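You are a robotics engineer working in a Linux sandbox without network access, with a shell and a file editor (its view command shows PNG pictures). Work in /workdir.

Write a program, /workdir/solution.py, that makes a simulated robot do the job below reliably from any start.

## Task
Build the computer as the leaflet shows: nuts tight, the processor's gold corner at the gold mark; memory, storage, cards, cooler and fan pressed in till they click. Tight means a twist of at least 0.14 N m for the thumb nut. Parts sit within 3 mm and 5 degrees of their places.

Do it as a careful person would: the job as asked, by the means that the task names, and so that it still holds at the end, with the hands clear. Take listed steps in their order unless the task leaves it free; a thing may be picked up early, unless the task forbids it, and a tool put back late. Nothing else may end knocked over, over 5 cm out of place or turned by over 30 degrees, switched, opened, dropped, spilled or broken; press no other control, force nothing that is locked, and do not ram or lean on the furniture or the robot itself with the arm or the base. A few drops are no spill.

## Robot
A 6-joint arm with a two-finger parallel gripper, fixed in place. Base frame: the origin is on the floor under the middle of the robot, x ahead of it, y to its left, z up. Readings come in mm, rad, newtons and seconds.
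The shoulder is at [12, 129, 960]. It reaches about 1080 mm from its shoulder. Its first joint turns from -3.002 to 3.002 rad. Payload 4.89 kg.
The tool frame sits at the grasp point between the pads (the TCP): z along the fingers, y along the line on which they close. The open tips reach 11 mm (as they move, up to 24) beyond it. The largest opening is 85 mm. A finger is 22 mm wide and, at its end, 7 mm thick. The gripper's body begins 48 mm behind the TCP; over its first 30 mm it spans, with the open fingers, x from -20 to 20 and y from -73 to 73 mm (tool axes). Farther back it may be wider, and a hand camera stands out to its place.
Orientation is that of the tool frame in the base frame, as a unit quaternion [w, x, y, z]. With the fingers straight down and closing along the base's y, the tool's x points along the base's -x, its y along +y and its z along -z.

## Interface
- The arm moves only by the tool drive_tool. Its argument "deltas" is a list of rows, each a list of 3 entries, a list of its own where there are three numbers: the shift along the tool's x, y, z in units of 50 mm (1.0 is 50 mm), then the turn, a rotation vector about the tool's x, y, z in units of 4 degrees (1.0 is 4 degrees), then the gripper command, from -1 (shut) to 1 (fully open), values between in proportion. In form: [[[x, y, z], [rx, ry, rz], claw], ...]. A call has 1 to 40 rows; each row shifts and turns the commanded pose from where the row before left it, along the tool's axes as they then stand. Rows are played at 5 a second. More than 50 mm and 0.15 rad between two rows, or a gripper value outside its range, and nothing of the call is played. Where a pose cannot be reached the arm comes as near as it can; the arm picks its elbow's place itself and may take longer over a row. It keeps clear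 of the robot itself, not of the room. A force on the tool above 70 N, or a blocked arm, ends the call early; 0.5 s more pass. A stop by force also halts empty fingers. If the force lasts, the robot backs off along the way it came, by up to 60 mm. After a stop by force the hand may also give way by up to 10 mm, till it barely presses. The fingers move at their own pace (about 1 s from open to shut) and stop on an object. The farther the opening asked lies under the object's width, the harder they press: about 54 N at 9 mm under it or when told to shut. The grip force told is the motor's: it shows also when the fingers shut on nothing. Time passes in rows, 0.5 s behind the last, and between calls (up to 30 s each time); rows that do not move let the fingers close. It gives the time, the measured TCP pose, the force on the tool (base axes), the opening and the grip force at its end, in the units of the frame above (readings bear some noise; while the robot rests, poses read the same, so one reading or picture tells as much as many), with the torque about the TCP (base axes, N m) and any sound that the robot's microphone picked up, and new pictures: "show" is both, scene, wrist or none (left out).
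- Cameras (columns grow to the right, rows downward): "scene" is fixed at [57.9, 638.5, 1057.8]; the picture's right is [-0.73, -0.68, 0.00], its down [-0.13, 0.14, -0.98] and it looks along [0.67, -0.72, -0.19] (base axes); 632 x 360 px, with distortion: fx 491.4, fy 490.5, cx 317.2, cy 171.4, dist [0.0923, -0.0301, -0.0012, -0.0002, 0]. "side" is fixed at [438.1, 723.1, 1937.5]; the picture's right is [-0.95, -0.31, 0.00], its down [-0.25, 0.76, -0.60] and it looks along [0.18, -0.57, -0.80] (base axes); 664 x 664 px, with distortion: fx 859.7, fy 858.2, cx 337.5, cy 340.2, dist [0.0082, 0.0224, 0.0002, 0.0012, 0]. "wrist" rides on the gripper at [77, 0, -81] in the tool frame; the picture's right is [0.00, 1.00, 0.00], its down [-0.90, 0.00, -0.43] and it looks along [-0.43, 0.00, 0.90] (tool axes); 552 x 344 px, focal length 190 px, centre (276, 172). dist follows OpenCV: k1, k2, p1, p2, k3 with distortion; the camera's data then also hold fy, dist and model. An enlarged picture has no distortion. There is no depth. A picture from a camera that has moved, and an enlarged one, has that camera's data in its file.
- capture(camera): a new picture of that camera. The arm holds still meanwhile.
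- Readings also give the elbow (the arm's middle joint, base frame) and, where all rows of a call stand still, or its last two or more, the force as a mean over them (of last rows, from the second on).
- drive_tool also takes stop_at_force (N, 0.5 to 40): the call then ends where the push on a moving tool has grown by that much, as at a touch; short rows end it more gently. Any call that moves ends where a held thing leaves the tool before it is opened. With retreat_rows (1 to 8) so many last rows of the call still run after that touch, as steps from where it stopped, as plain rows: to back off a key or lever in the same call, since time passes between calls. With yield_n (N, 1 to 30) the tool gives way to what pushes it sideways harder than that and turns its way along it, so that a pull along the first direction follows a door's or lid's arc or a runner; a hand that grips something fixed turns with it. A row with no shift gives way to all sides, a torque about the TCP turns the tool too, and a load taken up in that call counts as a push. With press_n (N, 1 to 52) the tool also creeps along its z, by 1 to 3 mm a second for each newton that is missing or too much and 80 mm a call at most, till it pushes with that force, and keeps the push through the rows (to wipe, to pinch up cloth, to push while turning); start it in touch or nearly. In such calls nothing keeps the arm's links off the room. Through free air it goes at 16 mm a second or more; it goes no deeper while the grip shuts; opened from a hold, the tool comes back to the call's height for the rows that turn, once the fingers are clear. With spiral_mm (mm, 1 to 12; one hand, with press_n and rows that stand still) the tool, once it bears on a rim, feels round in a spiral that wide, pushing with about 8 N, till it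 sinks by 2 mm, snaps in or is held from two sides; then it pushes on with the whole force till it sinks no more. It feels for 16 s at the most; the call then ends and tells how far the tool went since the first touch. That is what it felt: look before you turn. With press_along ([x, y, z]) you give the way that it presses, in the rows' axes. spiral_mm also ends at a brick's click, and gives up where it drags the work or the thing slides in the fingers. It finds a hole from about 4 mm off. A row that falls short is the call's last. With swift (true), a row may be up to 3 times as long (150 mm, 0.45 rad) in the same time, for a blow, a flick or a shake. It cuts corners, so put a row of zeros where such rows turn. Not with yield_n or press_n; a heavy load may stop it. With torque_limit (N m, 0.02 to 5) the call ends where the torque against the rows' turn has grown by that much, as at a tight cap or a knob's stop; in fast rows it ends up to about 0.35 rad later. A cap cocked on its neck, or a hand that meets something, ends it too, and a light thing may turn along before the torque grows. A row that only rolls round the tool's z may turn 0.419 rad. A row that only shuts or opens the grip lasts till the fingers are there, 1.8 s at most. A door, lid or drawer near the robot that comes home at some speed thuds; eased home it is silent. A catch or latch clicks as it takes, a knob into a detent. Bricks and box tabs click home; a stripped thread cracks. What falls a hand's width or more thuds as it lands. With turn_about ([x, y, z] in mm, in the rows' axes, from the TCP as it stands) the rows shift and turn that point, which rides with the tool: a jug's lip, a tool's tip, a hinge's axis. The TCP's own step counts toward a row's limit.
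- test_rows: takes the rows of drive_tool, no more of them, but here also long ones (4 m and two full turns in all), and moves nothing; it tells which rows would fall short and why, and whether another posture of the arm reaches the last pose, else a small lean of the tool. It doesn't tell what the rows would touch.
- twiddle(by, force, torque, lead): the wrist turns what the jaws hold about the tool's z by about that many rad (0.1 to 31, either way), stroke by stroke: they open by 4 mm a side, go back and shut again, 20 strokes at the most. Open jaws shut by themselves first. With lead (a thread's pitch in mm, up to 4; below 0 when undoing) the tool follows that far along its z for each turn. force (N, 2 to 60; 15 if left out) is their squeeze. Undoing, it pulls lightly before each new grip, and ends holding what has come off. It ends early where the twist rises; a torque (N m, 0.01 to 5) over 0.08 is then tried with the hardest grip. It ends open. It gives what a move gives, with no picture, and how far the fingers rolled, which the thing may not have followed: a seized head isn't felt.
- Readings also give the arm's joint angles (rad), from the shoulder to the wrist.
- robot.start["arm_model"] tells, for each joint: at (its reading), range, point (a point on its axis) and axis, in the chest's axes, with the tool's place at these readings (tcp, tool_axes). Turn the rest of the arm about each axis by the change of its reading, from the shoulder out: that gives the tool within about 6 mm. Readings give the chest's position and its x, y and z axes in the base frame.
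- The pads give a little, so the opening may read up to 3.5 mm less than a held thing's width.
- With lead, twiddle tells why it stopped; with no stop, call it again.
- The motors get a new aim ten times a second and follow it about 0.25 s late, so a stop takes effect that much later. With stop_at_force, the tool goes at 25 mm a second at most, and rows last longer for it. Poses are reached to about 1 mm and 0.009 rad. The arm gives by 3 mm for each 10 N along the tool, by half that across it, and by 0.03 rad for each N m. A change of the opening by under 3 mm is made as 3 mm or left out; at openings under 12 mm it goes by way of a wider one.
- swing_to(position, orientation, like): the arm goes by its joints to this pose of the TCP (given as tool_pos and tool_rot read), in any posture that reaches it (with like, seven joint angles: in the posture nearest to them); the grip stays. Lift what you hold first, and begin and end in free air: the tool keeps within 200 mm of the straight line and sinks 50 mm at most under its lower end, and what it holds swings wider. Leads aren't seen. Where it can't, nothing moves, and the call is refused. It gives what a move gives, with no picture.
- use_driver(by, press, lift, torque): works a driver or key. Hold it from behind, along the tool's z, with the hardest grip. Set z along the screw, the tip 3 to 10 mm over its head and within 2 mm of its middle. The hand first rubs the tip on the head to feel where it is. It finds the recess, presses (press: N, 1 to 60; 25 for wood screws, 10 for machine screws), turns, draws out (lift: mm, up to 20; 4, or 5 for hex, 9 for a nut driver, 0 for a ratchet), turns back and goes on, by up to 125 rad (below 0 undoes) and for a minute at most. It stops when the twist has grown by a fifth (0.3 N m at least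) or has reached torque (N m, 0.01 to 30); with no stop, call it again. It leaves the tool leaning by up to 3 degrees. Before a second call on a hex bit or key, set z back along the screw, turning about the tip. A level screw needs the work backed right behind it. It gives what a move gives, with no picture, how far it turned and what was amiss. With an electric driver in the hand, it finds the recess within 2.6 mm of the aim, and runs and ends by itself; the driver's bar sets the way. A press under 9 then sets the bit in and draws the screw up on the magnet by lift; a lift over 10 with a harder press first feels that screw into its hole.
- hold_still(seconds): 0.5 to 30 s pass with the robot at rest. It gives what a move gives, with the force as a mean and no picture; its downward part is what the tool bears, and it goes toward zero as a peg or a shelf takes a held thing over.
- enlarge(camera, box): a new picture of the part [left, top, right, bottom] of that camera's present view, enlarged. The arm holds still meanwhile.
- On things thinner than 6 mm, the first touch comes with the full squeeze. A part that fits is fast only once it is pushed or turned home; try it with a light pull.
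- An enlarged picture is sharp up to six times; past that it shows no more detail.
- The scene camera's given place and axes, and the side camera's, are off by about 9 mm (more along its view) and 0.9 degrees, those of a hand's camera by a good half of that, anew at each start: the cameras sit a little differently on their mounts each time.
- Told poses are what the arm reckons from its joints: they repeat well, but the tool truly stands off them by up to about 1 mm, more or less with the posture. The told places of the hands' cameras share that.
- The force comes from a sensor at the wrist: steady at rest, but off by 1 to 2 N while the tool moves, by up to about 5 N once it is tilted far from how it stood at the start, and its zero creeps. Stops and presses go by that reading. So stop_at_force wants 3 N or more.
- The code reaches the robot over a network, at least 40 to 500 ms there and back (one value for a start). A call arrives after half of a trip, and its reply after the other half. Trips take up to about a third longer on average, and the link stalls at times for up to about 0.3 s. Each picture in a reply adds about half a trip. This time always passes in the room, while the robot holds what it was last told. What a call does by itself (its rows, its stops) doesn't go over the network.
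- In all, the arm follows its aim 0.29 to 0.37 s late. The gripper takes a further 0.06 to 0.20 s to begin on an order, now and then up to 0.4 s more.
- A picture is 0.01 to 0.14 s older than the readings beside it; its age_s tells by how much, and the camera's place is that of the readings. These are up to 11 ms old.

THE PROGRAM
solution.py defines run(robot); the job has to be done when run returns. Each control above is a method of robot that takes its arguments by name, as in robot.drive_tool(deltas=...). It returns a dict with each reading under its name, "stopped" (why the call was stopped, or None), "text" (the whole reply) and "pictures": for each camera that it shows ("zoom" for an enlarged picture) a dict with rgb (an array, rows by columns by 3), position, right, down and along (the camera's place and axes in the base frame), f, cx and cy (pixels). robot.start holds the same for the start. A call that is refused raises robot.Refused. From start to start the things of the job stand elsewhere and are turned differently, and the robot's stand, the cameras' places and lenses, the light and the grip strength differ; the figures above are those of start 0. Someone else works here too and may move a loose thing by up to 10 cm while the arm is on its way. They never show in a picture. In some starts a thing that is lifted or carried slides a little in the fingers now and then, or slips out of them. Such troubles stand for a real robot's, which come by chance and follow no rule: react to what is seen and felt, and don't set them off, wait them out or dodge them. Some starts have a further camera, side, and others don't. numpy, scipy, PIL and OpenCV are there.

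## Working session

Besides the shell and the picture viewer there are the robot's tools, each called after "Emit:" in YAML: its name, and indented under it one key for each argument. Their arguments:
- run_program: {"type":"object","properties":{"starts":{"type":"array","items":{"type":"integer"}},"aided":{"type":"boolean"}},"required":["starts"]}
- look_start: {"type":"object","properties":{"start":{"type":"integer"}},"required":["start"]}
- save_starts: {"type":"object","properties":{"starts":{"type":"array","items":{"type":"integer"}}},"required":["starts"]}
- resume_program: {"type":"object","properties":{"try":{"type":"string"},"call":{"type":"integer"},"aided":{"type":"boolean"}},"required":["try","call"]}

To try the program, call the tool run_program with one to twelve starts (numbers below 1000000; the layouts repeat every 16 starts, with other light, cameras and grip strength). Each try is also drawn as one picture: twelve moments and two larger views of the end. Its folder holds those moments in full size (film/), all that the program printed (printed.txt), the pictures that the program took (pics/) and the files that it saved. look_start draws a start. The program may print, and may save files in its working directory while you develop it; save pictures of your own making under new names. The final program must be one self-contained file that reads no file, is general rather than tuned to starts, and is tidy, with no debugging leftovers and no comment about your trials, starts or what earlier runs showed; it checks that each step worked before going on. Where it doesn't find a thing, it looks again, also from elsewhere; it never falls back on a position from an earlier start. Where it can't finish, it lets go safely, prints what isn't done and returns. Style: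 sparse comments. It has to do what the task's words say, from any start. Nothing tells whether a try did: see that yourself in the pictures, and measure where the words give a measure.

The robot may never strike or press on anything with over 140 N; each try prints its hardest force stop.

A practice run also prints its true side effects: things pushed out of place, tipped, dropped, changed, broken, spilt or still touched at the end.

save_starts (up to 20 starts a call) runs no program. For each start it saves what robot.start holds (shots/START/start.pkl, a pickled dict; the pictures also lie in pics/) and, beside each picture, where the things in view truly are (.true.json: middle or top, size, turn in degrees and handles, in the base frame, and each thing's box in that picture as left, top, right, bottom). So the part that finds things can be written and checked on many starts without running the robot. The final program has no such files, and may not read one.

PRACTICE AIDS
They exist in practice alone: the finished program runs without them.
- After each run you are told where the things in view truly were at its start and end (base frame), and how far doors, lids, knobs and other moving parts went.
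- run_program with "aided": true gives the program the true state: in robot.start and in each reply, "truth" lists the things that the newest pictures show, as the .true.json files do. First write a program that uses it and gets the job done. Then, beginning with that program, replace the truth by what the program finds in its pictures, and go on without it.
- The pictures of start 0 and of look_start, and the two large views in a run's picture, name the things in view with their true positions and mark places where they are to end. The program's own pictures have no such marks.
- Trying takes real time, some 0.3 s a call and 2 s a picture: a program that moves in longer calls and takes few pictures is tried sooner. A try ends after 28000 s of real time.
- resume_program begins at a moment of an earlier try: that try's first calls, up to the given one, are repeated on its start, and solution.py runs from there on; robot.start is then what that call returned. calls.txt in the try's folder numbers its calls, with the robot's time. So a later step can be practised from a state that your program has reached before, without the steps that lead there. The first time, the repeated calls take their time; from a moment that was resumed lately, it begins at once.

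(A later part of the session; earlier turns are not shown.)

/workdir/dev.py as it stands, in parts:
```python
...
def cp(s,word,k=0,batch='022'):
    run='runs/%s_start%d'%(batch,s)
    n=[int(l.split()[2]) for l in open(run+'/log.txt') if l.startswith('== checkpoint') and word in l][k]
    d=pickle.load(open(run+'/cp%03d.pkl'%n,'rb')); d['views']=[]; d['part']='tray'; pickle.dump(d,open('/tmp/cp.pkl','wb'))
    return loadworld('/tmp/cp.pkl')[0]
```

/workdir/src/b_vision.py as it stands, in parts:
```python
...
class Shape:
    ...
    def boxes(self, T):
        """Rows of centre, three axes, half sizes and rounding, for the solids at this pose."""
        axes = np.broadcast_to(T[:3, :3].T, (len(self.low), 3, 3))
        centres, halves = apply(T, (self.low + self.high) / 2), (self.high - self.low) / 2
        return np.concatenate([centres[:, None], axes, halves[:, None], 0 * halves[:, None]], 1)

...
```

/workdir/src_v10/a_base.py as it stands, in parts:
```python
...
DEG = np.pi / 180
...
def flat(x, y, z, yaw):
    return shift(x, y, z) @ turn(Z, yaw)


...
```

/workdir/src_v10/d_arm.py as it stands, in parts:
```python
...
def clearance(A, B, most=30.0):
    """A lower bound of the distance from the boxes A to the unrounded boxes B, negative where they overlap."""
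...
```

```bash
cd /workdir; grep -n "^leaflet\|^tray\|^found\|checkpoint" runs/032_start285/log.txt | cut -c1-150 | head -40; for s in 266 267 270 271 272 274 276 278 279 280 284 285; do echo $s $(grep checkpoint runs/032_start$s/log.txt | tail -1) $(stat -c %y runs/032_start$s/log.txt | cut -c12-19); done; python3 - <<'E'
from dev import *
b=cp(285,'surveyed',0,'032'); bench=b.bench
T=flat(924,150,740,-95*DEG); B=bench.board.shape.boxes(T)
for n,p in bench.parts.items():
    if p.T is not None and clearance(B,p.shape.boxes(p.T))<15: print(n,clearance(B,p.shape.boxes(p.T)),p.T[:3,3])
print('leaflet',clearance(B,bench.scenery[0][0].boxes(bench.scenery[0][1])))
E
```

```text
15:leaflet [159.55 171.68 -10.    -0.11  -0.     0.14] 0.8677857835320978 0.6071428571428571
44:tray [ 872.71 -104.45  750.49    0.     -0.     -1.57] support 0.8999371176169496 mount [-0.6  -3.25 -3.02 -0.01  0.    0.  ]
45:leaflet [ 56.17 162.72 -10.    -0.08   0.     0.18] 0.6765750963152471 0.7972972972972973
62:found mainboard None
71:found pad (array([702.83,  75.79, 740.49,  -0.  ,   0.  ,   1.57]), np.float64(0.98))
72:found processor (array([702.93,  76.3 , 752.49,  -0.  ,  -0.  ,  -1.57]), np.float64(0.76))
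81:found storage module (array([ 683.88, -499.79,  740.49,    0.  ,    0.  ,    1.87]), np.float64(0.85))
91:found fan (array([699.35, 183.81, 752.99,  -1.49,   1.  ,   1.49]), np.float64(0.75))
100:found power supply (array([ 757.46, -488.48,  740.49,   -0.  ,    0.  ,    0.05]), np.float64(0.91))
105:found nut 1 (array([ 646.73, -304.1 ,  740.49,   -0.  ,   -0.  ,   -0.1 ]), np.float64(0.86))
114:found spacer 1 (array([721.39,  15.32, 740.49,  -0.  ,   0.  ,   0.25]), np.float64(0.96))
118:found nut 2 (array([ 706.74, -167.65,  740.49,    0.  ,   -0.  ,    0.13]), np.float64(0.84))
127:found spacer 2 (array([ 654.01, -388.89,  740.49,   -0.  ,   -0.  ,   -0.19]), np.float64(0.95))
130:found nut 3 (array([ 729.22, -363.4 ,  740.49,   -0.  ,   -0.  ,   -0.12]), np.float64(0.84))
139:found spacer 3 (array([661.6 ,  23.5 , 740.49,  -0.  ,  -0.  ,  -0.2 ]), np.float64(0.92))
141:found nut 4 (array([ 705.69, -235.64,  740.49,    0.  ,   -0.  ,    0.27]), np.float64(0.84))
150:found spacer 4 (array([838.2 , 339.36, 740.49,  -0.  ,  -0.  ,   0.11]), np.float64(0.75))
159:found cooler (array([680.87, 262.51, 782.75,   0.22,   2.16,   2.16]), np.float64(0.77))
162:== checkpoint 26 surveyed cpu 48
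210:found mainboard None
250:== checkpoint 51 taken spacer 1 cpu 98
274:== checkpoint 64 done spacer 1 cpu 99
322:found mainboard None
362:== checkpoint 90 taken spacer 2 cpu 142
384:== checkpoint 101 done spacer 2 cpu 143
430:found mainboard None
470:== checkpoint 126 taken spacer 3 cpu 190
495:== checkpoint 140 done spacer 3 cpu 191
541:found mainboard None
581:== checkpoint 166 taken spacer 4 cpu 238
605:== checkpoint 179 done spacer 4 cpu 239
650:found mainboard None
684:== checkpoint 199 mishap mainboard cpu 282
728:found mainboard None
761:== checkpoint 218 mishap mainboard cpu 327
805:found mainboard None
838:== checkpoint 237 mishap mainboard cpu 370
882:found mainboard None
915:== checkpoint 256 mishap mainboard cpu 414
959:found mainboard None
266 == checkpoint 779 done power supply cpu 85 22:57:07
267 == checkpoint 719 done power supply cpu 92 23:04:27
270 == checkpoint 593 done power supply cpu 106 22:54:52
271 == checkpoint 657 done power supply cpu 474 23:04:05
272 == checkpoint 475 failed cpu 144 22:52:08
274 == checkpoint 672 done power supply cpu 139 23:00:02
276 == checkpoint 634 done power supply cpu 141 22:54:18
278 == checkpoint 777 done power supply cpu 117 23:07:27
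279 == checkpoint 623 done power supply cpu 95 22:58:47
280 == checkpoint 576 done power supply cpu 80 22:57:59
284 == checkpoint 569 done power supply cpu 96 22:53:28
285 == checkpoint 294 failed cpu 501 22:46:14
leaflet -4.622872382364164
```

View /workdir/runs/032_start285/film.png

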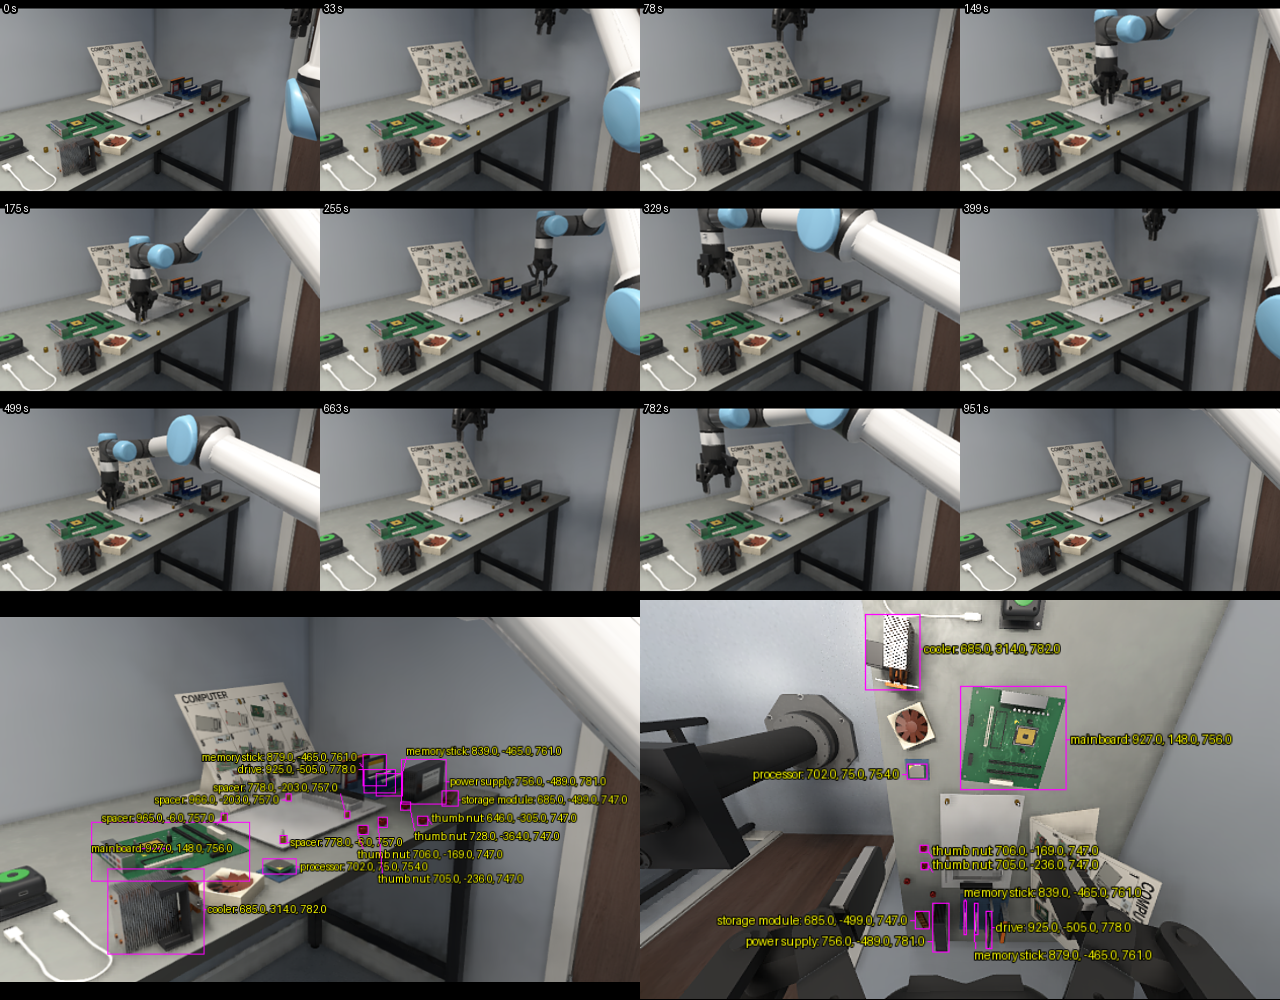

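```bash
cd /workdir; grep -c "MISHAP" runs/032_start*/log.txt | tr '\n' ' '; echo; grep -H "MISHAP" runs/032_start*/log.txt | grep -v "start285\|start272" | cut -c10-100; grep -H "^leaflet" runs/032_start*/log.txt | awk '{printf "%s %s %s %s | %.2f %.2f\n",$1,$2,$3,$4,$(NF-1),$NF}' | cut -c15- | paste - - ; f=$(grep -l "spacer 1 Failed" runs/032_start*/log.txt | head -1); awk '/START spacer 1/{f=1} f{print; n++} n>75{exit}' $f | grep -v "cand\|  view\|route\|register\|^base\|follow" | sed -E 's/ e \[[^]]*\] \[[^]]*\]//; s/ M \[[^]]*\]//; s/the commanded pose.*//' | cut -c1-240
```

```text
runs/032_start266/log.txt:4 runs/032_start267/log.txt:2 runs/032_start270/log.txt:0 runs/032_start271/log.txt:0 runs/032_start272/log.txt:7 runs/032_start274/log.txt:1 runs/032_start276/log.txt:1 runs/032_start278/log.txt:0 runs/032_start279/log.txt:1 runs/032_start280/log.txt:0 runs/032_start284/log.txt:0 runs/032_start285/log.txt:6 
start266/log.txt:MISHAP spacer 1 Failed('it would not go in') 
start266/log.txt:MISHAP spacer 1 Failed('it would not go in') 
start266/log.txt:MISHAP spacer 1 Failed('it would not go in') 
start266/log.txt:MISHAP spacer 1 Failed('it would not go in') 
start267/log.txt:MISHAP spacer 2 Failed('it would not go in') 
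start267/log.txt:MISHAP spacer 2 Failed('it is not in its seat') 
start274/log.txt:MISHAP graphics card Failed('it fell over') 
start276/log.txt:MISHAP cooler Lost('it slipped from the fingers') 
start279/log.txt:MISHAP fan Failed('it would not go in') 
266/log.txt:leaflet [175.34 179. -10. | 0.89 0.89	266/log.txt:leaflet [166.43 172.51 -10. | 0.83 0.92
267/log.txt:leaflet [ 76.22 189.34 | 0.88 0.68	267/log.txt:leaflet [ 77.98 187.78 | 0.88 0.83
270/log.txt:leaflet [ 85.16 222.93 | 0.85 0.82	270/log.txt:leaflet [ 86.58 229.12 | 0.81 0.98
271/log.txt:leaflet [ 75.7 172.14 | 0.76 0.75	271/log.txt:leaflet [ 79.56 179.85 | 0.79 0.95
272/log.txt:leaflet [ 54.08 232.38 | 0.92 0.96	272/log.txt:leaflet [ 48.18 220.49 | 0.82 0.98
274/log.txt:leaflet [138.05 186.33 -10. | 0.84 0.61	274/log.txt:leaflet [144.01 194.59 -10. | 0.85 0.83
276/log.txt:leaflet [ -5.03 224.44 | 0.93 0.96	276/log.txt:leaflet [ -7.64 219.51 | 0.81 0.98
278/log.txt:leaflet [125.06 134.15 -10. | 0.89 0.58	278/log.txt:leaflet [122.47 153.58 -10. | 0.83 0.87
279/log.txt:leaflet [ 89.64 223.12 | 0.94 0.96	279/log.txt:leaflet [ 83.11 217.31 | 0.85 0.98
280/log.txt:leaflet [ 47.28 215.08 | 0.82 0.75	280/log.txt:leaflet [ 49.41 223.69 | 0.87 0.98
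284/log.txt:leaflet [-10.29 207.47 -10. | 0.89 0.96	284/log.txt:leaflet [-10.5 208.94 -10. | 0.85 0.95
285/log.txt:leaflet [159.55 171.68 -10. | 0.87 0.61	285/log.txt:leaflet [ 56.17 162.72 | 0.68 0.80
START spacer 1
PLAN spacer 1 (([0, 0, 13], [0.0, 0.0, -1.0], 'y'), 0, 0.0, '') 0.0 True
  #27 73.4 n13 at [564.7  44.8 861.7] F [-0.2  0.2 -0.1] w 24.3 g 0  
confirm spacer 1 [ 0.39 -0.1  -0.24 -0.   -0.   -0.  ] sup 1.00 q 0.97 109
  #29 77.2 n15 at [564.3  45.2 795.9] F [-0.2 -0.3 -0.3] w 24.3 g 0 {'stop_at_force': 5} 
confirm spacer 1 [ 0.05  0.16 -0.12 -0.   -0.   -0.  ] sup 1.00 q 0.97 108
  #31 79.6 n8 at [564.9  45.2 766. ] F [-0.2  0.4  0.1] w 24.3 g 0 {'stop_at_force': 5} 
  #32 81.2 n2 at [564.9  45.2 766.1] F [-0.1  0.3  0.1] w 12.9 g 53  
  #33 82.7 n4 at [564.6  45.2 786. ] F [-0.5  0.5 -0.3] w 12.9 g 53  
== checkpoint 33 taken spacer 1 cpu 38
  #34 85.8 n12 at [628.2  93.6 819.3] F [ 0.1  0.1 -0.2] w 12.9 g 53  
held spacer 1 [-0.2 -0.4 -0.5  0.3 -3.8  0. ] [  3.2  -0.6  -4.9   0.7 -55.1   0. ] sup 0.76 0.81 gain 0.58 q 0.67 0.68 [86, 28] SLID
  #37 87.3 n2 at [632.1  91.9 815.1] F [-0.1  0.4 -0.3] w 12.9 g 53  
held spacer 1 [  3.2  -0.5  -4.7   0.3 -55.6   0. ] [  3.2  -0.5  -4.7   0.2 -61.4   0. ] sup 0.84 0.82 gain 0.00 q 0.71 0.69 [86, 33] 
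  #40 89.2 n4 at [632.   92.5 803.3] F [-0.1  0.  -0.1] w 12.9 g 53 {'stop_at_force': 5} 
  #41 90.2 n2 at [632.2  92.5 803.5] F [ 0.   0.  -0.2] w 12.9 g 53  
  #42 91.3 n11 at [632.   92.4 802.9] F [ 0.  -0.2  0.1] w 12.9 g 52 {'stop_at_force': 5} stopped in row 3: touch
TOUCH spacer 1 height 31.4 
  #43 97.0 n8 at [630.1  93.9 776.3] F [-0.9  0.   4.6] w 12.9 g 52 {'press_n': 8.83, 'spiral_mm': 3} the tool went since the first touch: [-2.5, 1.4, -26.7] | stopped in row 8: it sank and bears again, or is held from two sides; 
  #44 98.0 n2 at [630.1  93.8 776.3] F [-0.2  0.2  0.2] w 12.9 g 53 {'press_n': 1.0} 
RESULT spacer 1 astray 2.1 caught 0 height 4.8
  #45 99.7 n5 at [630.1  93.9 805.3] F [-0.2 -0.1 -0.6] w 12.9 g 53  
  #47 101.0 n2 at [631.9  92.5 815.8] F [-0.3  0.2 -1. ] w 12.9 g 53  
held spacer 1 [  3.2  -0.6  -4.8   0.2 -56.1   0. ] [  3.2  -0.6  -4.8   0.1 -65.5   0. ] sup 0.85 0.84 gain 0.00 q 0.67 0.66 [83, 33] 
  #50 102.8 n4 at [632.3  93.4 803.9] F [-0.5  0.1 -0.2] w 12.9 g 53 {'stop_at_force': 5} 
  #51 103.9 n2 at [632.4  93.3 804. ] F [-0.4 -0.  -0.2] w 12.9 g 53  
  #52 105.1 n11 at [632.4  93.2 803. ] F [-0.1  0.1  0.4] w 12.9 g 53 {'stop_at_force': 5} stopped in row 3: touch
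TOUCH spacer 1 height 31.5 
  #53 110.9 n8 at [629.   93.9 776.2] F [-0.3  0.1  4.9] w 12.9 g 52 {'press_n': 8.77, 'spiral_mm': 3} the tool went since the first touch: [-3.4, 0.7, -26.7] | stopped in row 8: it sank and bears again, or is held from two sides; 
  #54 112.0 n2 at [629.   93.8 776.2] F [-0.4 -0.   0. ] w 12.9 g 53 {'press_n': 1.0} 
RESULT spacer 1 astray 2.9 caught 0 height 4.6
  #55 113.6 n5 at [629.3  94.  805.6] F [-0.1  0.1 -0.9] w 12.9 g 53  
  #57 114.9 n2 at [631.3  92.8 815.1] F [-0.4  0.5 -0.9] w 12.9 g 53  
held spacer 1 [  3.1  -0.8  -5.    0.8 -56.5   0.1] [  3.2  -0.8  -5.1   0.6 -74.6   0.1] sup 0.83 0.82 gain 0.00 q 0.76 0.75 [83, 32] 
  #60 117.0 n4 at [631.6  92.8 804.6] F [-0.7 -0.1 -0.1] w 12.9 g 53 {'stop_at_force': 5} 
  #61 118.0 n2 at [631.6  92.7 804.4] F [-0.7  0.  -0.2] w 12.9 g 53  
  #62 119.1 n11 at [631.5  92.6 802.6] F [-0.5  0.1  0.2] w 12.9 g 53 {'stop_at_force': 5} stopped in row 3: touch
TOUCH spacer 1 height 31.1 
  #63 125.5 n8 at [629.4  94.  775.9] F [-1.1  0.2  5.1] w 12.9 g 53 {'press_n': 8.77, 'spiral_mm': 3} the tool went since the first touch: [-2.5, 1.2, -26.6] | stopped in row 8: it sank and bears again, or is held from two sides; 
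  #64 126.5 n2 at [629.5  93.9 775.9] F [-0.8 -0.   1.2] w 12.9 g 52 {'press_n': 1.0} 
RESULT spacer 1 astray 2.7 caught 0 height 4.4
  #65 128.2 n5 at [629.5  93.9 805.2] F [-0.1  0.4 -0.9] w 12.9 g 52  
  #67 129.4 n2 at [632.2  92.  815.8] F [-0.1 -0.1 -0.8] w 12.9 g 52  
held spacer 1 [  3.3  -0.7  -4.6   1.  -55.3   0.1] [  3.2  -0.7  -4.5   0.9 -55.7   0.1] sup 0.83 0.84 gain 0.00 q 0.77 0.78 [83, 32] 
  #70 131.3 n4 at [632.2  93.2 803.7] F [-0.3 -0.1 -0.2] w 12.9 g 53 {'stop_at_force': 5} 
  #71 132.4 n2 at [632.3  93.2 803.8] F [-0.   0.  -0.2] w 12.9 g 53  
```

```bash
cd /workdir; wc -l src/*; cat edit.py; cat mk.sh; cat exp/all.py
```

```text
    97 src/a_base.py
   409 src/b_vision.py
   255 src/c_parts.py
   314 src/d_arm.py
   308 src/e_bench.py
   308 src/f_grips.py
   606 src/g_hands.py
   372 src/h_job.py
    64 src/z_dev.py
  2733 total
def sub(f,*pairs):
    f='/workdir/src/'+f; s=open(f).read()
    for a,b in zip(pairs[::2],pairs[1::2]):
        assert a in s,(f,a); s=s.replace(a,b)
    open(f,'w').write(s)
def cut(f,start,end,new):
    f='/workdir/src/'+f; s=open(f).read(); a=s.index(start); b=s.index(end,a) if end else len(s); open(f,'w').write(s[:a]+new+s[b:])
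#!/bin/bash
# mk.sh exp.py [checkpoint.pkl] : dev build = src + dev layer + experiment (overrides run); STATE holds the checkpoint
cat src/[a-z]_*.py > solution.py
if [ -n "$2" ]; then python3 -c "import zlib,base64;print('STATE=%r'%base64.b64encode(zlib.compress(open('$2','rb').read())))" >> solution.py; else echo "STATE=None" >> solution.py; fi
cat exp/common.py $1 >> solution.py; python3 -m py_compile solution.py
def run(robot):
    b,arm,P,S=begin(robot)
    capped(b,3600)
    try:
        if not STATE: b.survey(); checkpoint(b,'surveyed')
        for s in b.seats:
            if s not in b.done and not attempt(b,s): break
        b.withdraw()
    except TimeUp: print('time up')
    say('END',len(b.done)); print('done',len(b.done))
```

```bash
cd /workdir; cat src/e_bench.py
```

```text
# ---------------------------------------------------------------- what stands where

DESK_GUESS = 740.0
ROOM = (Shape().solid(-1500, 540, -265, 600, -100, -TRAY_HEIGHT).solid(535, 640, -900, 600, -100, 1500)
        .solid(-900, -470, 5, 95, -TRAY_HEIGHT, 35))
LEAFLET_LEAN = turn(X, 62 * DEG)


class Bench:
    """The parts with their poses, as far as they are known, and the search for them in pictures."""

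    def __init__(self):
        self.parts = make_parts()
        self.tray, self.rack, self.board = (self.parts[name] for name in ('tray', 'rack', 'mainboard'))
        self.tray.fixed = self.rack.fixed = True
        self.scenery = []

    @property
    def desk(self):
        return DESK_GUESS if self.tray.T is None else self.tray.T[2, 3] - TRAY_HEIGHT

    @property
    def work(self):
        return self.board if self.board.fixed else self.tray

    def built(self):
        return [part for part in self.parts.values() if part.fixed and part.T is not None and part is not self.rack]

    def loose(self):
        return [part for part in self.parts.values() if not part.fixed]

    def others(self, *without):
        return self.scenery + [(p.shape, p.T) for p in self.parts.values() if p.T is not None and p not in without]

    def obstacles(self, *without):
        room = [] if self.tray.T is None else [(ROOM, self.tray.T)]
        floor = Shape().solid(-2000, 2000, -2000, 2000, 0, self.desk - (0 if not room else 60))
        return np.concatenate([shape.boxes(T) for shape, T in self.others(*without) + room + [(floor, np.eye(4))]])

    def on_desk(self, point):
        if self.tray.T is None:
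            return np.hypot(*(point - SHOULDER)[:2]) < 1050
        x, y, _ = apply(inv(self.tray.T), point)
        return -620 < x < 540 and -300 < y < 330

    def fits_in(self, part, T, slack):
        return clearance(part.shape.boxes(T), self.obstacles(part), 1) > -slack

    def strays(self, part):
        """The other loose things that lie on the tray."""
        near = [(other, apply(inv(self.tray.T), other.middle)) for other in self.loose()
                if other is not part and other.T is not None and other.kind in GRIPS]
        return [other for other, (x, y, _) in near if -118 < x < 227 and abs(y) < 113]

    def relief(self, points, part):
        """The level distance from each point to each solid of the other things, and the solids' tops."""
        boxes = np.concatenate([shape.boxes(T) for shape, T in self.others(part)])
        offset = np.einsum('pbk,bjk->pbj', (points[:, None] - boxes[:, 0]) * (1, 1, 0), boxes[:, 1:4])
        tops = boxes[:, 0, 2] + np.abs(boxes[:, 1:4, 2] * boxes[:, 4]).sum(1)
        return np.linalg.norm(np.maximum(np.abs(offset) - boxes[:, 4], 0), axis=2), tops

    def free_spots(self, part, avoid=None):
        """The three best places on the desk for the part, with their costs."""
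        local = np.array([(x, y, -TRAY_HEIGHT) for x in range(-440, 500, 15) for y in range(-220, 120, 15)])
        grid = apply(self.tray.T, local)
        room = np.min([self.relief(grid, part)[0].min(1), local[:, 1] + 255, 510 - local[:, 0], local[:, 0] + 460], 0)
        reach = np.linalg.norm((grid - SHOULDER)[:, :2], axis=1)
        cost = np.linalg.norm((grid - part.middle)[:, :2], axis=1) / 200 + np.maximum(0, np.abs(reach - 690) - 110) / 50
        cost += np.maximum(0, part.radius + 30 - room) / 12
        if avoid is not None:
            cost += np.maximum(0, part.radius + 160 - np.linalg.norm((grid - avoid)[:, :2], axis=1)) / 10
        spots = []
        for _ in range(3):
            best = cost.argmin()
            spots.append((cost[best], grid[best]))
            cost[np.linalg.norm(grid - grid[best], axis=1) < 90] = np.inf
        return [(extra - spots[0][0], spot) for extra, spot in spots]

    def stops(self, part, avoid=None, rests=None):
        """Poses in which the part can be put down, as (cost, number of its rest, pose), the cheapest first."""
        others = np.concatenate([shape.boxes(T) for shape, T in self.others(part)])
        spots, stops = self.free_spots(part, avoid), []
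        for k, rest in enumerate(rests or part.rests + part.stands):
            for cost, spot in spots:
                poses = [flat(*spot, yaw_of(self.tray.T) + yaw) @ part.resting(rest) for yaw in part.yaws(rest, 12)]
                stops += [(cost + min(k, 1), k, T) for T in poses if clearance(part.shape.boxes(T), others, 8) >= 8]
        return sorted(stops, key=lambda stop: stop[0])

    def guesses(self, part, views, level):
        """Rough poses and search frames, one for each sign and each unexplained patch of the part's colour."""
        grounds = self.tray, self.rack, self.board, self.parts['pad']
        standing, all_others = self.others(part, *grounds), self.others(part)
        for rest, anchor, span in part.signs:
            height = apply(rest, anchor)[2] - part.shape.corners(rest)[:, 2].min()
            tried = []
            for view in views:
                for middle in view.blobs(part.cue, level + height, *part.bounds):
                    if not self.on_desk(middle) or any(np.linalg.norm(middle - other) < span for other in tried):
                        continue
                    behind = view.on_level(view.project(middle[None]), level)
                    if not view.blocked(middle[None], all_others)[0] and not view.blocked(behind, standing)[0]:
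                        tried.append(middle)
                        yield shift(*middle), shift(*anchor) @ inv(rest), span

    def find(self, part, views, shape=None):
        """The best fit of the part as it is laid out, anywhere in these views, or None."""
        shape, others = shape or part.shape, self.others(part)
        sectors = 8 // part.fold if part.fold else 1
        rough = []
        for place, frame, span in self.guesses(part, views, self.desk):
            spans, grain = (span, span, 0, 0, 0, np.pi / 8 if part.fold else 0), np.clip(span / 4, 1.5, 5)
            fits = [Fit(shape, place @ turn(Z, k * np.pi / 4) @ inv(frame), views, PLANAR, others, frame)
                    for k in range(sectors)]
            rough += [(fit.search(spans, grain), grain) for fit in fits]
        best, least = None, 0.45
        for fit, grain in sorted(rough, key=lambda pair: -pair[0].score)[:8]:
            fit.search((grain, grain, 0, 0, 0, 0.08 if part.fold else 0), 1.5).refine((2, 1, 0.5))
            quality = fit.quality() * (part.fixed or self.fits_in(part, fit.T, 3))
            say('    cand', part.name, fit.T[:3, 3].round(), round(fit.score, 2), round(fit.support, 2), round(fit.colour_match(), 2), fit.seen, round(quality, 2))  # dev
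            if quality > least:
                best, least = fit, quality
        return best

    def find_leaflet(self, views):
        self.scenery = []
        start = self.tray.T @ shift(60, 195, -TRAY_HEIGHT) @ LEAFLET_LEAN
        fit = Fit(leaflet_shape(), start, views, (50, 50, 1e-3, 0.05, 1e-6, 1), self.others(), inv(LEAFLET_LEAN))
        fit.search((140, 65, 0, 0, 0, 0.2), 7).refine((4, 2, 1))
        say('leaflet', as_six(inv(self.tray.T) @ fit.T @ inv(LEAFLET_LEAN)), fit.support, fit.colour_match())  # dev
        self.scenery = [(fit.shape, fit.T if fit.support > 0.5 else start @ fit.frame @ shift(y=-50) @ LEAFLET_LEAN)]

    def find_rack(self, views):
        stocked = rack_shape()
        for name, place in RACK_PLACES.items():
            stocked.include(self.parts[name].shape, place)
        fit = self.find(self.rack, views, shape=stocked)
        if fit is not None:
            self.rack.T = fit.T
            for name, place in RACK_PLACES.items():
                self.parts[name].T, self.parts[name].racked = fit.T @ shift(*place), True
        return fit

    def refits(self, part, views, span, rise):
        """Fits of a part about where it is thought to be, the best first. If it fits badly, it may have tipped or slid."""
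        frame, others = shift(*part.shape.middle) @ inv(pose(rotation=part.T[:3, :3])), self.others(part)
        turning = 0.05 if part.fold or part.last is not None else 1e-6
        even = part.last is None or np.linalg.norm(part.tilt(part.T)) < 1e-3
        rise, leaning = (rise, 1e-6) if even else (1.0, 0.002)
        near = Fit(part.shape, part.T, views, (span, span, rise, leaning, leaning, turning), others, frame)
        fits = [near.search((span, span, 0, 0, 0, turning if part.fold else 0), span / 5).refine()]
        if part.fold and near.support < 0.7 and not part.racked:
            wide = part.radius / 2.2
            tipped = Fit(part.shape, part.T, views, (span, span, 2, 0.05, 0.05, 0.05), others, frame)
            slid = Fit(part.shape, part.T, views, (wide, wide, rise, leaning, leaning, 0.1), others, frame)
            fits.append(tipped.search((2, 2, 2, 0.05, 0.05, 0), 1.2).refine())
            fits.append(slid.search((wide, wide, 0, 0, 0, 0.06), 2.5).refine((2, 1, 0.5, 0.3)))
        for fit in fits: say('confirm' if fit is near else '   else', part.name, as_six(inv(part.T @ frame) @ fit.T @ frame), 'sup %.2f q %.2f' % (fit.support, fit.quality()), fit.seen)  # dev
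        return sorted(fits, key=lambda fit: -fit.quality() - 0.1 * (fit is near))

    def settle(self, part, T, views):
        """Gives the part the fitted pose. The processor's gold corner tells which way round it lies. The fan's blades
        tell where its top is up to a half turn, of which the one is taken that is nearer to how it lay before."""
        if part.kind == 'processor':
            this, other = (Fit(part.shape, B, views, others=self.others(part)) for B in (T, T @ turn(Z, np.pi)))
            T = other.T if other.colour_match() > this.colour_match() + 0.1 else T
        if part.kind == 'fan':
            before = next((B[:3, :3] for B in (part.T, part.last) if B is not None), np.zeros((3, 3)))
            quarters = [T @ turn(X, k * np.pi / 2) for k in range(4)]
            scores = [Fit(blades_shape(), Q, views, others=self.others(part)).search(np.zeros(6), 1).score
                      for Q in quarters]
            T = quarters[np.argmax(np.add(scores, (0.07, 0, 0.07, 0)))]
            say('blades', np.round(scores, 2))  # dev
            T = max(T, T @ turn(Y, np.pi), key=lambda Q: 4 * Q[:3, 2] @ before[:, 2] + Q[2, 2] - Q[2, 0])
            T = max((T @ S for S in part.alike), key=lambda Q: Q[:3, 0] @ before[:, 0])
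        part.T = T

    def find_loose(self, views):
        """Looks for all that lies on the desk and has no known place."""
        pad = self.parts['pad']
        for part in self.loose():
            if part.T is None:
                fit = self.find_on_pad(views) if part.name == 'processor' and pad.T is not None else None
                if part.name in RACK_PLACES:
                    fit = self.find_in_rack(part, views)
                    part.racked = fit is not None
                fit = fit or self.find(part, views)
                if fit is not None:
                    self.settle(part, fit.T, views)
                    if fit.support < 0.7 and not part.racked:
                        self.settle(part, self.refits(part, views, 2, 1e-3)[0].T, views)
                say('found', part.name, None if fit is None else (as_six(fit.T), round(fit.quality(), 2)))  # dev

    def find_in_rack(self, part, views):
        if self.rack.T is None:
            return None
        T = self.rack.T @ shift(*RACK_PLACES[part.name])
        fit = Fit(part.shape, T, views, (30, 2, 1, 0.03, 1e-6, 0.02), self.others(part))
        fit.search((30, 2, 0, 0, 0, 0), 1).refine()
        return fit if fit.quality() > 0.45 else None

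    def find_on_pad(self, views):
        processor, pad = self.parts['processor'], self.parts['pad']
        fits = [Fit(processor.shape, pad.T @ flat(0, 0, PAD_HEIGHT, k * np.pi / 2), views, PLANAR, self.others(processor))
                .search((8, 8, 0, 0, 0, 0.3), 1.5).refine() for k in range(4)]
        best = max(fits, key=Fit.quality)
        return best if best.quality() > 0.45 else None

    def levels(self, point, part):
        """The heights on which a fallen part may rest around the point."""
        ring = part.radius * 0.6 * np.exp(2j * np.pi * np.arange(12) / 12)
        apart, tops = self.relief(point + np.c_[np.r_[0, ring.real], np.r_[0, ring.imag], np.zeros(13)], part)
        low, high = np.percentile(np.where(apart < 1, tops, self.desk).max(1), (20, 80))
        return [low] if high < low + 4 else [low, min(high, low + 15)]

    def seeds(self, part, views, near, radius):
        """Points around which to search for a fallen part, and how far: patches of its colour if it is small,
        else tiles all over the area."""
        if not part.fold:
            level, seeds = self.desk + 12, []
            small = [(p.shape, p.T) for p in self.parts.values() if not p.fold and p.T is not None]
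            for view in views:
                for middle in view.blobs(part.cue, level, *part.bounds):
                    if self.on_desk(middle) and not view.blocked(middle[None], small)[0]:
                        if all(np.linalg.norm(middle - other) > 10 for other, _ in seeds):
                            seeds.append((middle, 14))
            return seeds
        if near is None:
            return []
        steps = np.arange(-(radius // 40) * 40, radius + 1, 40)
        tiles = [np.r_[near[:2] + (x, y), self.desk] for x in steps for y in steps if np.hypot(x, y) <= radius]
        return [(tile, 20) for tile in tiles if self.on_desk(tile)]

    def clutter(self, part, views):
        """Seeds where the open desk shows the most edges that nothing known accounts for."""
        xs, ys, fine = np.arange(-420, 501, 40), np.arange(-235, 300, 40), np.arange(-18, 19, 4)
        tiles = apply(self.tray.T, [(x, y, -TRAY_HEIGHT) for x in xs for y in ys])
        points = (tiles[:, None] + [(x, y, 0) @ self.tray.T[:3, :3].T for x in fine for y in fine]).reshape(-1, 3)
        edges, sights = np.zeros((2, len(points)))
        for view in views:
            uv = view.project(points)
            free = np.flatnonzero(view.inside(uv, 4))
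            for aside in (3 * X, -3 * X, 3 * Y, -3 * Y):
                free = free[~view.blocked(points[free] + aside, self.others(part))]
            edges[free] += np.linalg.norm(view.sample(uv[free]) - view.sample(uv[free], 3), axis=1) > 9
            sights[free] += 1
        share = (edges / np.maximum(sights, 1)).reshape(len(xs), len(ys), -1).mean(2)
        share = cv2.GaussianBlur(share, (3, 3), part.radius / 80).ravel()
        return [(tiles[k], 20) for k in np.argsort(-share)[:14] if share[k] > 0.02]

    def lying(self, part, seeds):
        """Rough poses of a part that lies in one of its rests near a seed, each with the spans of its search."""
        for seed, span in seeds:
            for level in self.levels(seed, part):
                for rest in part.rests:
                    yaws = part.yaws(rest, 8)
                    spans = span, span, 0, 0, 0, np.pi / 8 * (len(yaws) > 1)
                    yield from ((flat(*seed[:2], level, yaw) @ part.resting(rest), spans) for yaw in yaws)

    def on_edge(self, part, seeds):
        """Likewise for a card that has kept its heading, and stands on any edge or leans on something."""
        heading = np.arctan2(-part.last[0, 1], part.last[1, 1]) if abs(part.last[2, 1]) < 0.7 else yaw_of(part.last)
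        rests = [(turn(Y, a * DEG), 30) for a in range(0, 360, 30)] + [(turn(X, a * DEG), 60) for a in (-55, -28, 28, 55)]
        for seed, span in seeds:
            aside = abs((seed - apply(part.last, part.shape.middle)) @ turn(Z, heading)[:3, 1])
            stand = flat(*seed[:2], np.mean(self.levels(seed, part)), heading)
            yield from ((stand @ part.resting(rest), (span, span, 8, 0, 0, 0)) for rest, most in rests if aside < most)

    def evened(self, part, fit):
        """The fit of a part that seems to lie nearly flat on the desk or the tray, made to do so if the views agree."""
        middle, tilt = apply(fit.T, part.shape.middle), part.tilt(fit.T)
        T = shift(*middle) @ turn(tilt) @ shift(*-middle) @ fit.T
        for level in (self.desk, self.desk + TRAY_HEIGHT) if part.fold and np.linalg.norm(tilt) < 0.12 else ():
            rise = level - part.shape.corners(T)[:, 2].min()
            if abs(rise) < 4 and self.fits_in(part, raised(T, rise + 1), 0):
                frame = shift(*part.shape.middle) @ inv(pose(rotation=T[:3, :3]))
                even = Fit(part.shape, raised(T, rise), fit.views, PLANAR, fit.others, frame).refine((2, 1, 0.5))
                say('evened', part.name, tilt, round(rise, 1), round(fit.quality(), 2), round(even.quality(), 2))  # dev
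                return even if even.quality() > fit.quality() - 0.12 else fit
        return fit

    def locate(self, part, views, seeds, poses):
        """The best fit of a fallen part, lying or leaning in any way near a seed, or near one of the poses; or None."""
        others, obstacles, grain = self.others(part), self.obstacles(part), np.clip(part.radius / 12, 2, 5)
        ground = Fit(self.work.shape, self.work.T, views, (1, 1, 0.7, 0.002, 0.002, 0.004), self.others(part, self.work))
        ground.refine()

        def begin(T):
            return Fit(part.shape, T, views, FREE, others, shift(*part.shape.middle) @ inv(pose(rotation=T[:3, :3])))

        def promise(fit):
            overlap = -clearance(part.shape.boxes(fit.T), obstacles, 0)
            return fit.score - max(0, overlap - 3) / 80 - max(0, ground.support_behind(part.shape, fit.T) - 0.3) / 2

        def finish(T):
            fit = begin(begin(T).search((grain, grain, 2 * grain, 0.25, 0.25, 0.15 * bool(part.fold)), grain).T)
            fit.search((2, 2, 2, 0.05, 0.05, 0.05), 2).refine((2, 1, 0.5))
            opaque = np.interp(ground.support_behind(part.shape, fit.T), (0.5, 0.8), (1, 0.5))
            say('    cand', part.name, apply(fit.T, part.shape.middle).round(), fit.T[2, :3], round(fit.score, 2), round(fit.support, 2), round(fit.colour_match(), 2), fit.seen, round(fit.quality(), 2), round(clearance(part.shape.boxes(fit.T), self.obstacles(part), 1), 1), 'behind %.2f' % ground.support_behind(part.shape, fit.T))  # dev
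            return fit.quality(0.35) * opaque * self.fits_in(part, fit.T, 5), fit

        fits = [finish(T) for T in poses]
        for guesses in (self.lying, self.on_edge)[:1 + (part.name in RACK_SLOTS and part.last is not None)]:
            rough = [begin(T).search(spans, grain) for T, spans in guesses(part, seeds)]
            fits += [finish(fit.T) for fit in sorted(rough, key=promise, reverse=True)[:10]]
            quality, best = max(fits, key=lambda pair: pair[0], default=(0, None))
            if quality > 0.65:
                break
        return self.evened(part, best) if quality > 0.45 else None
```

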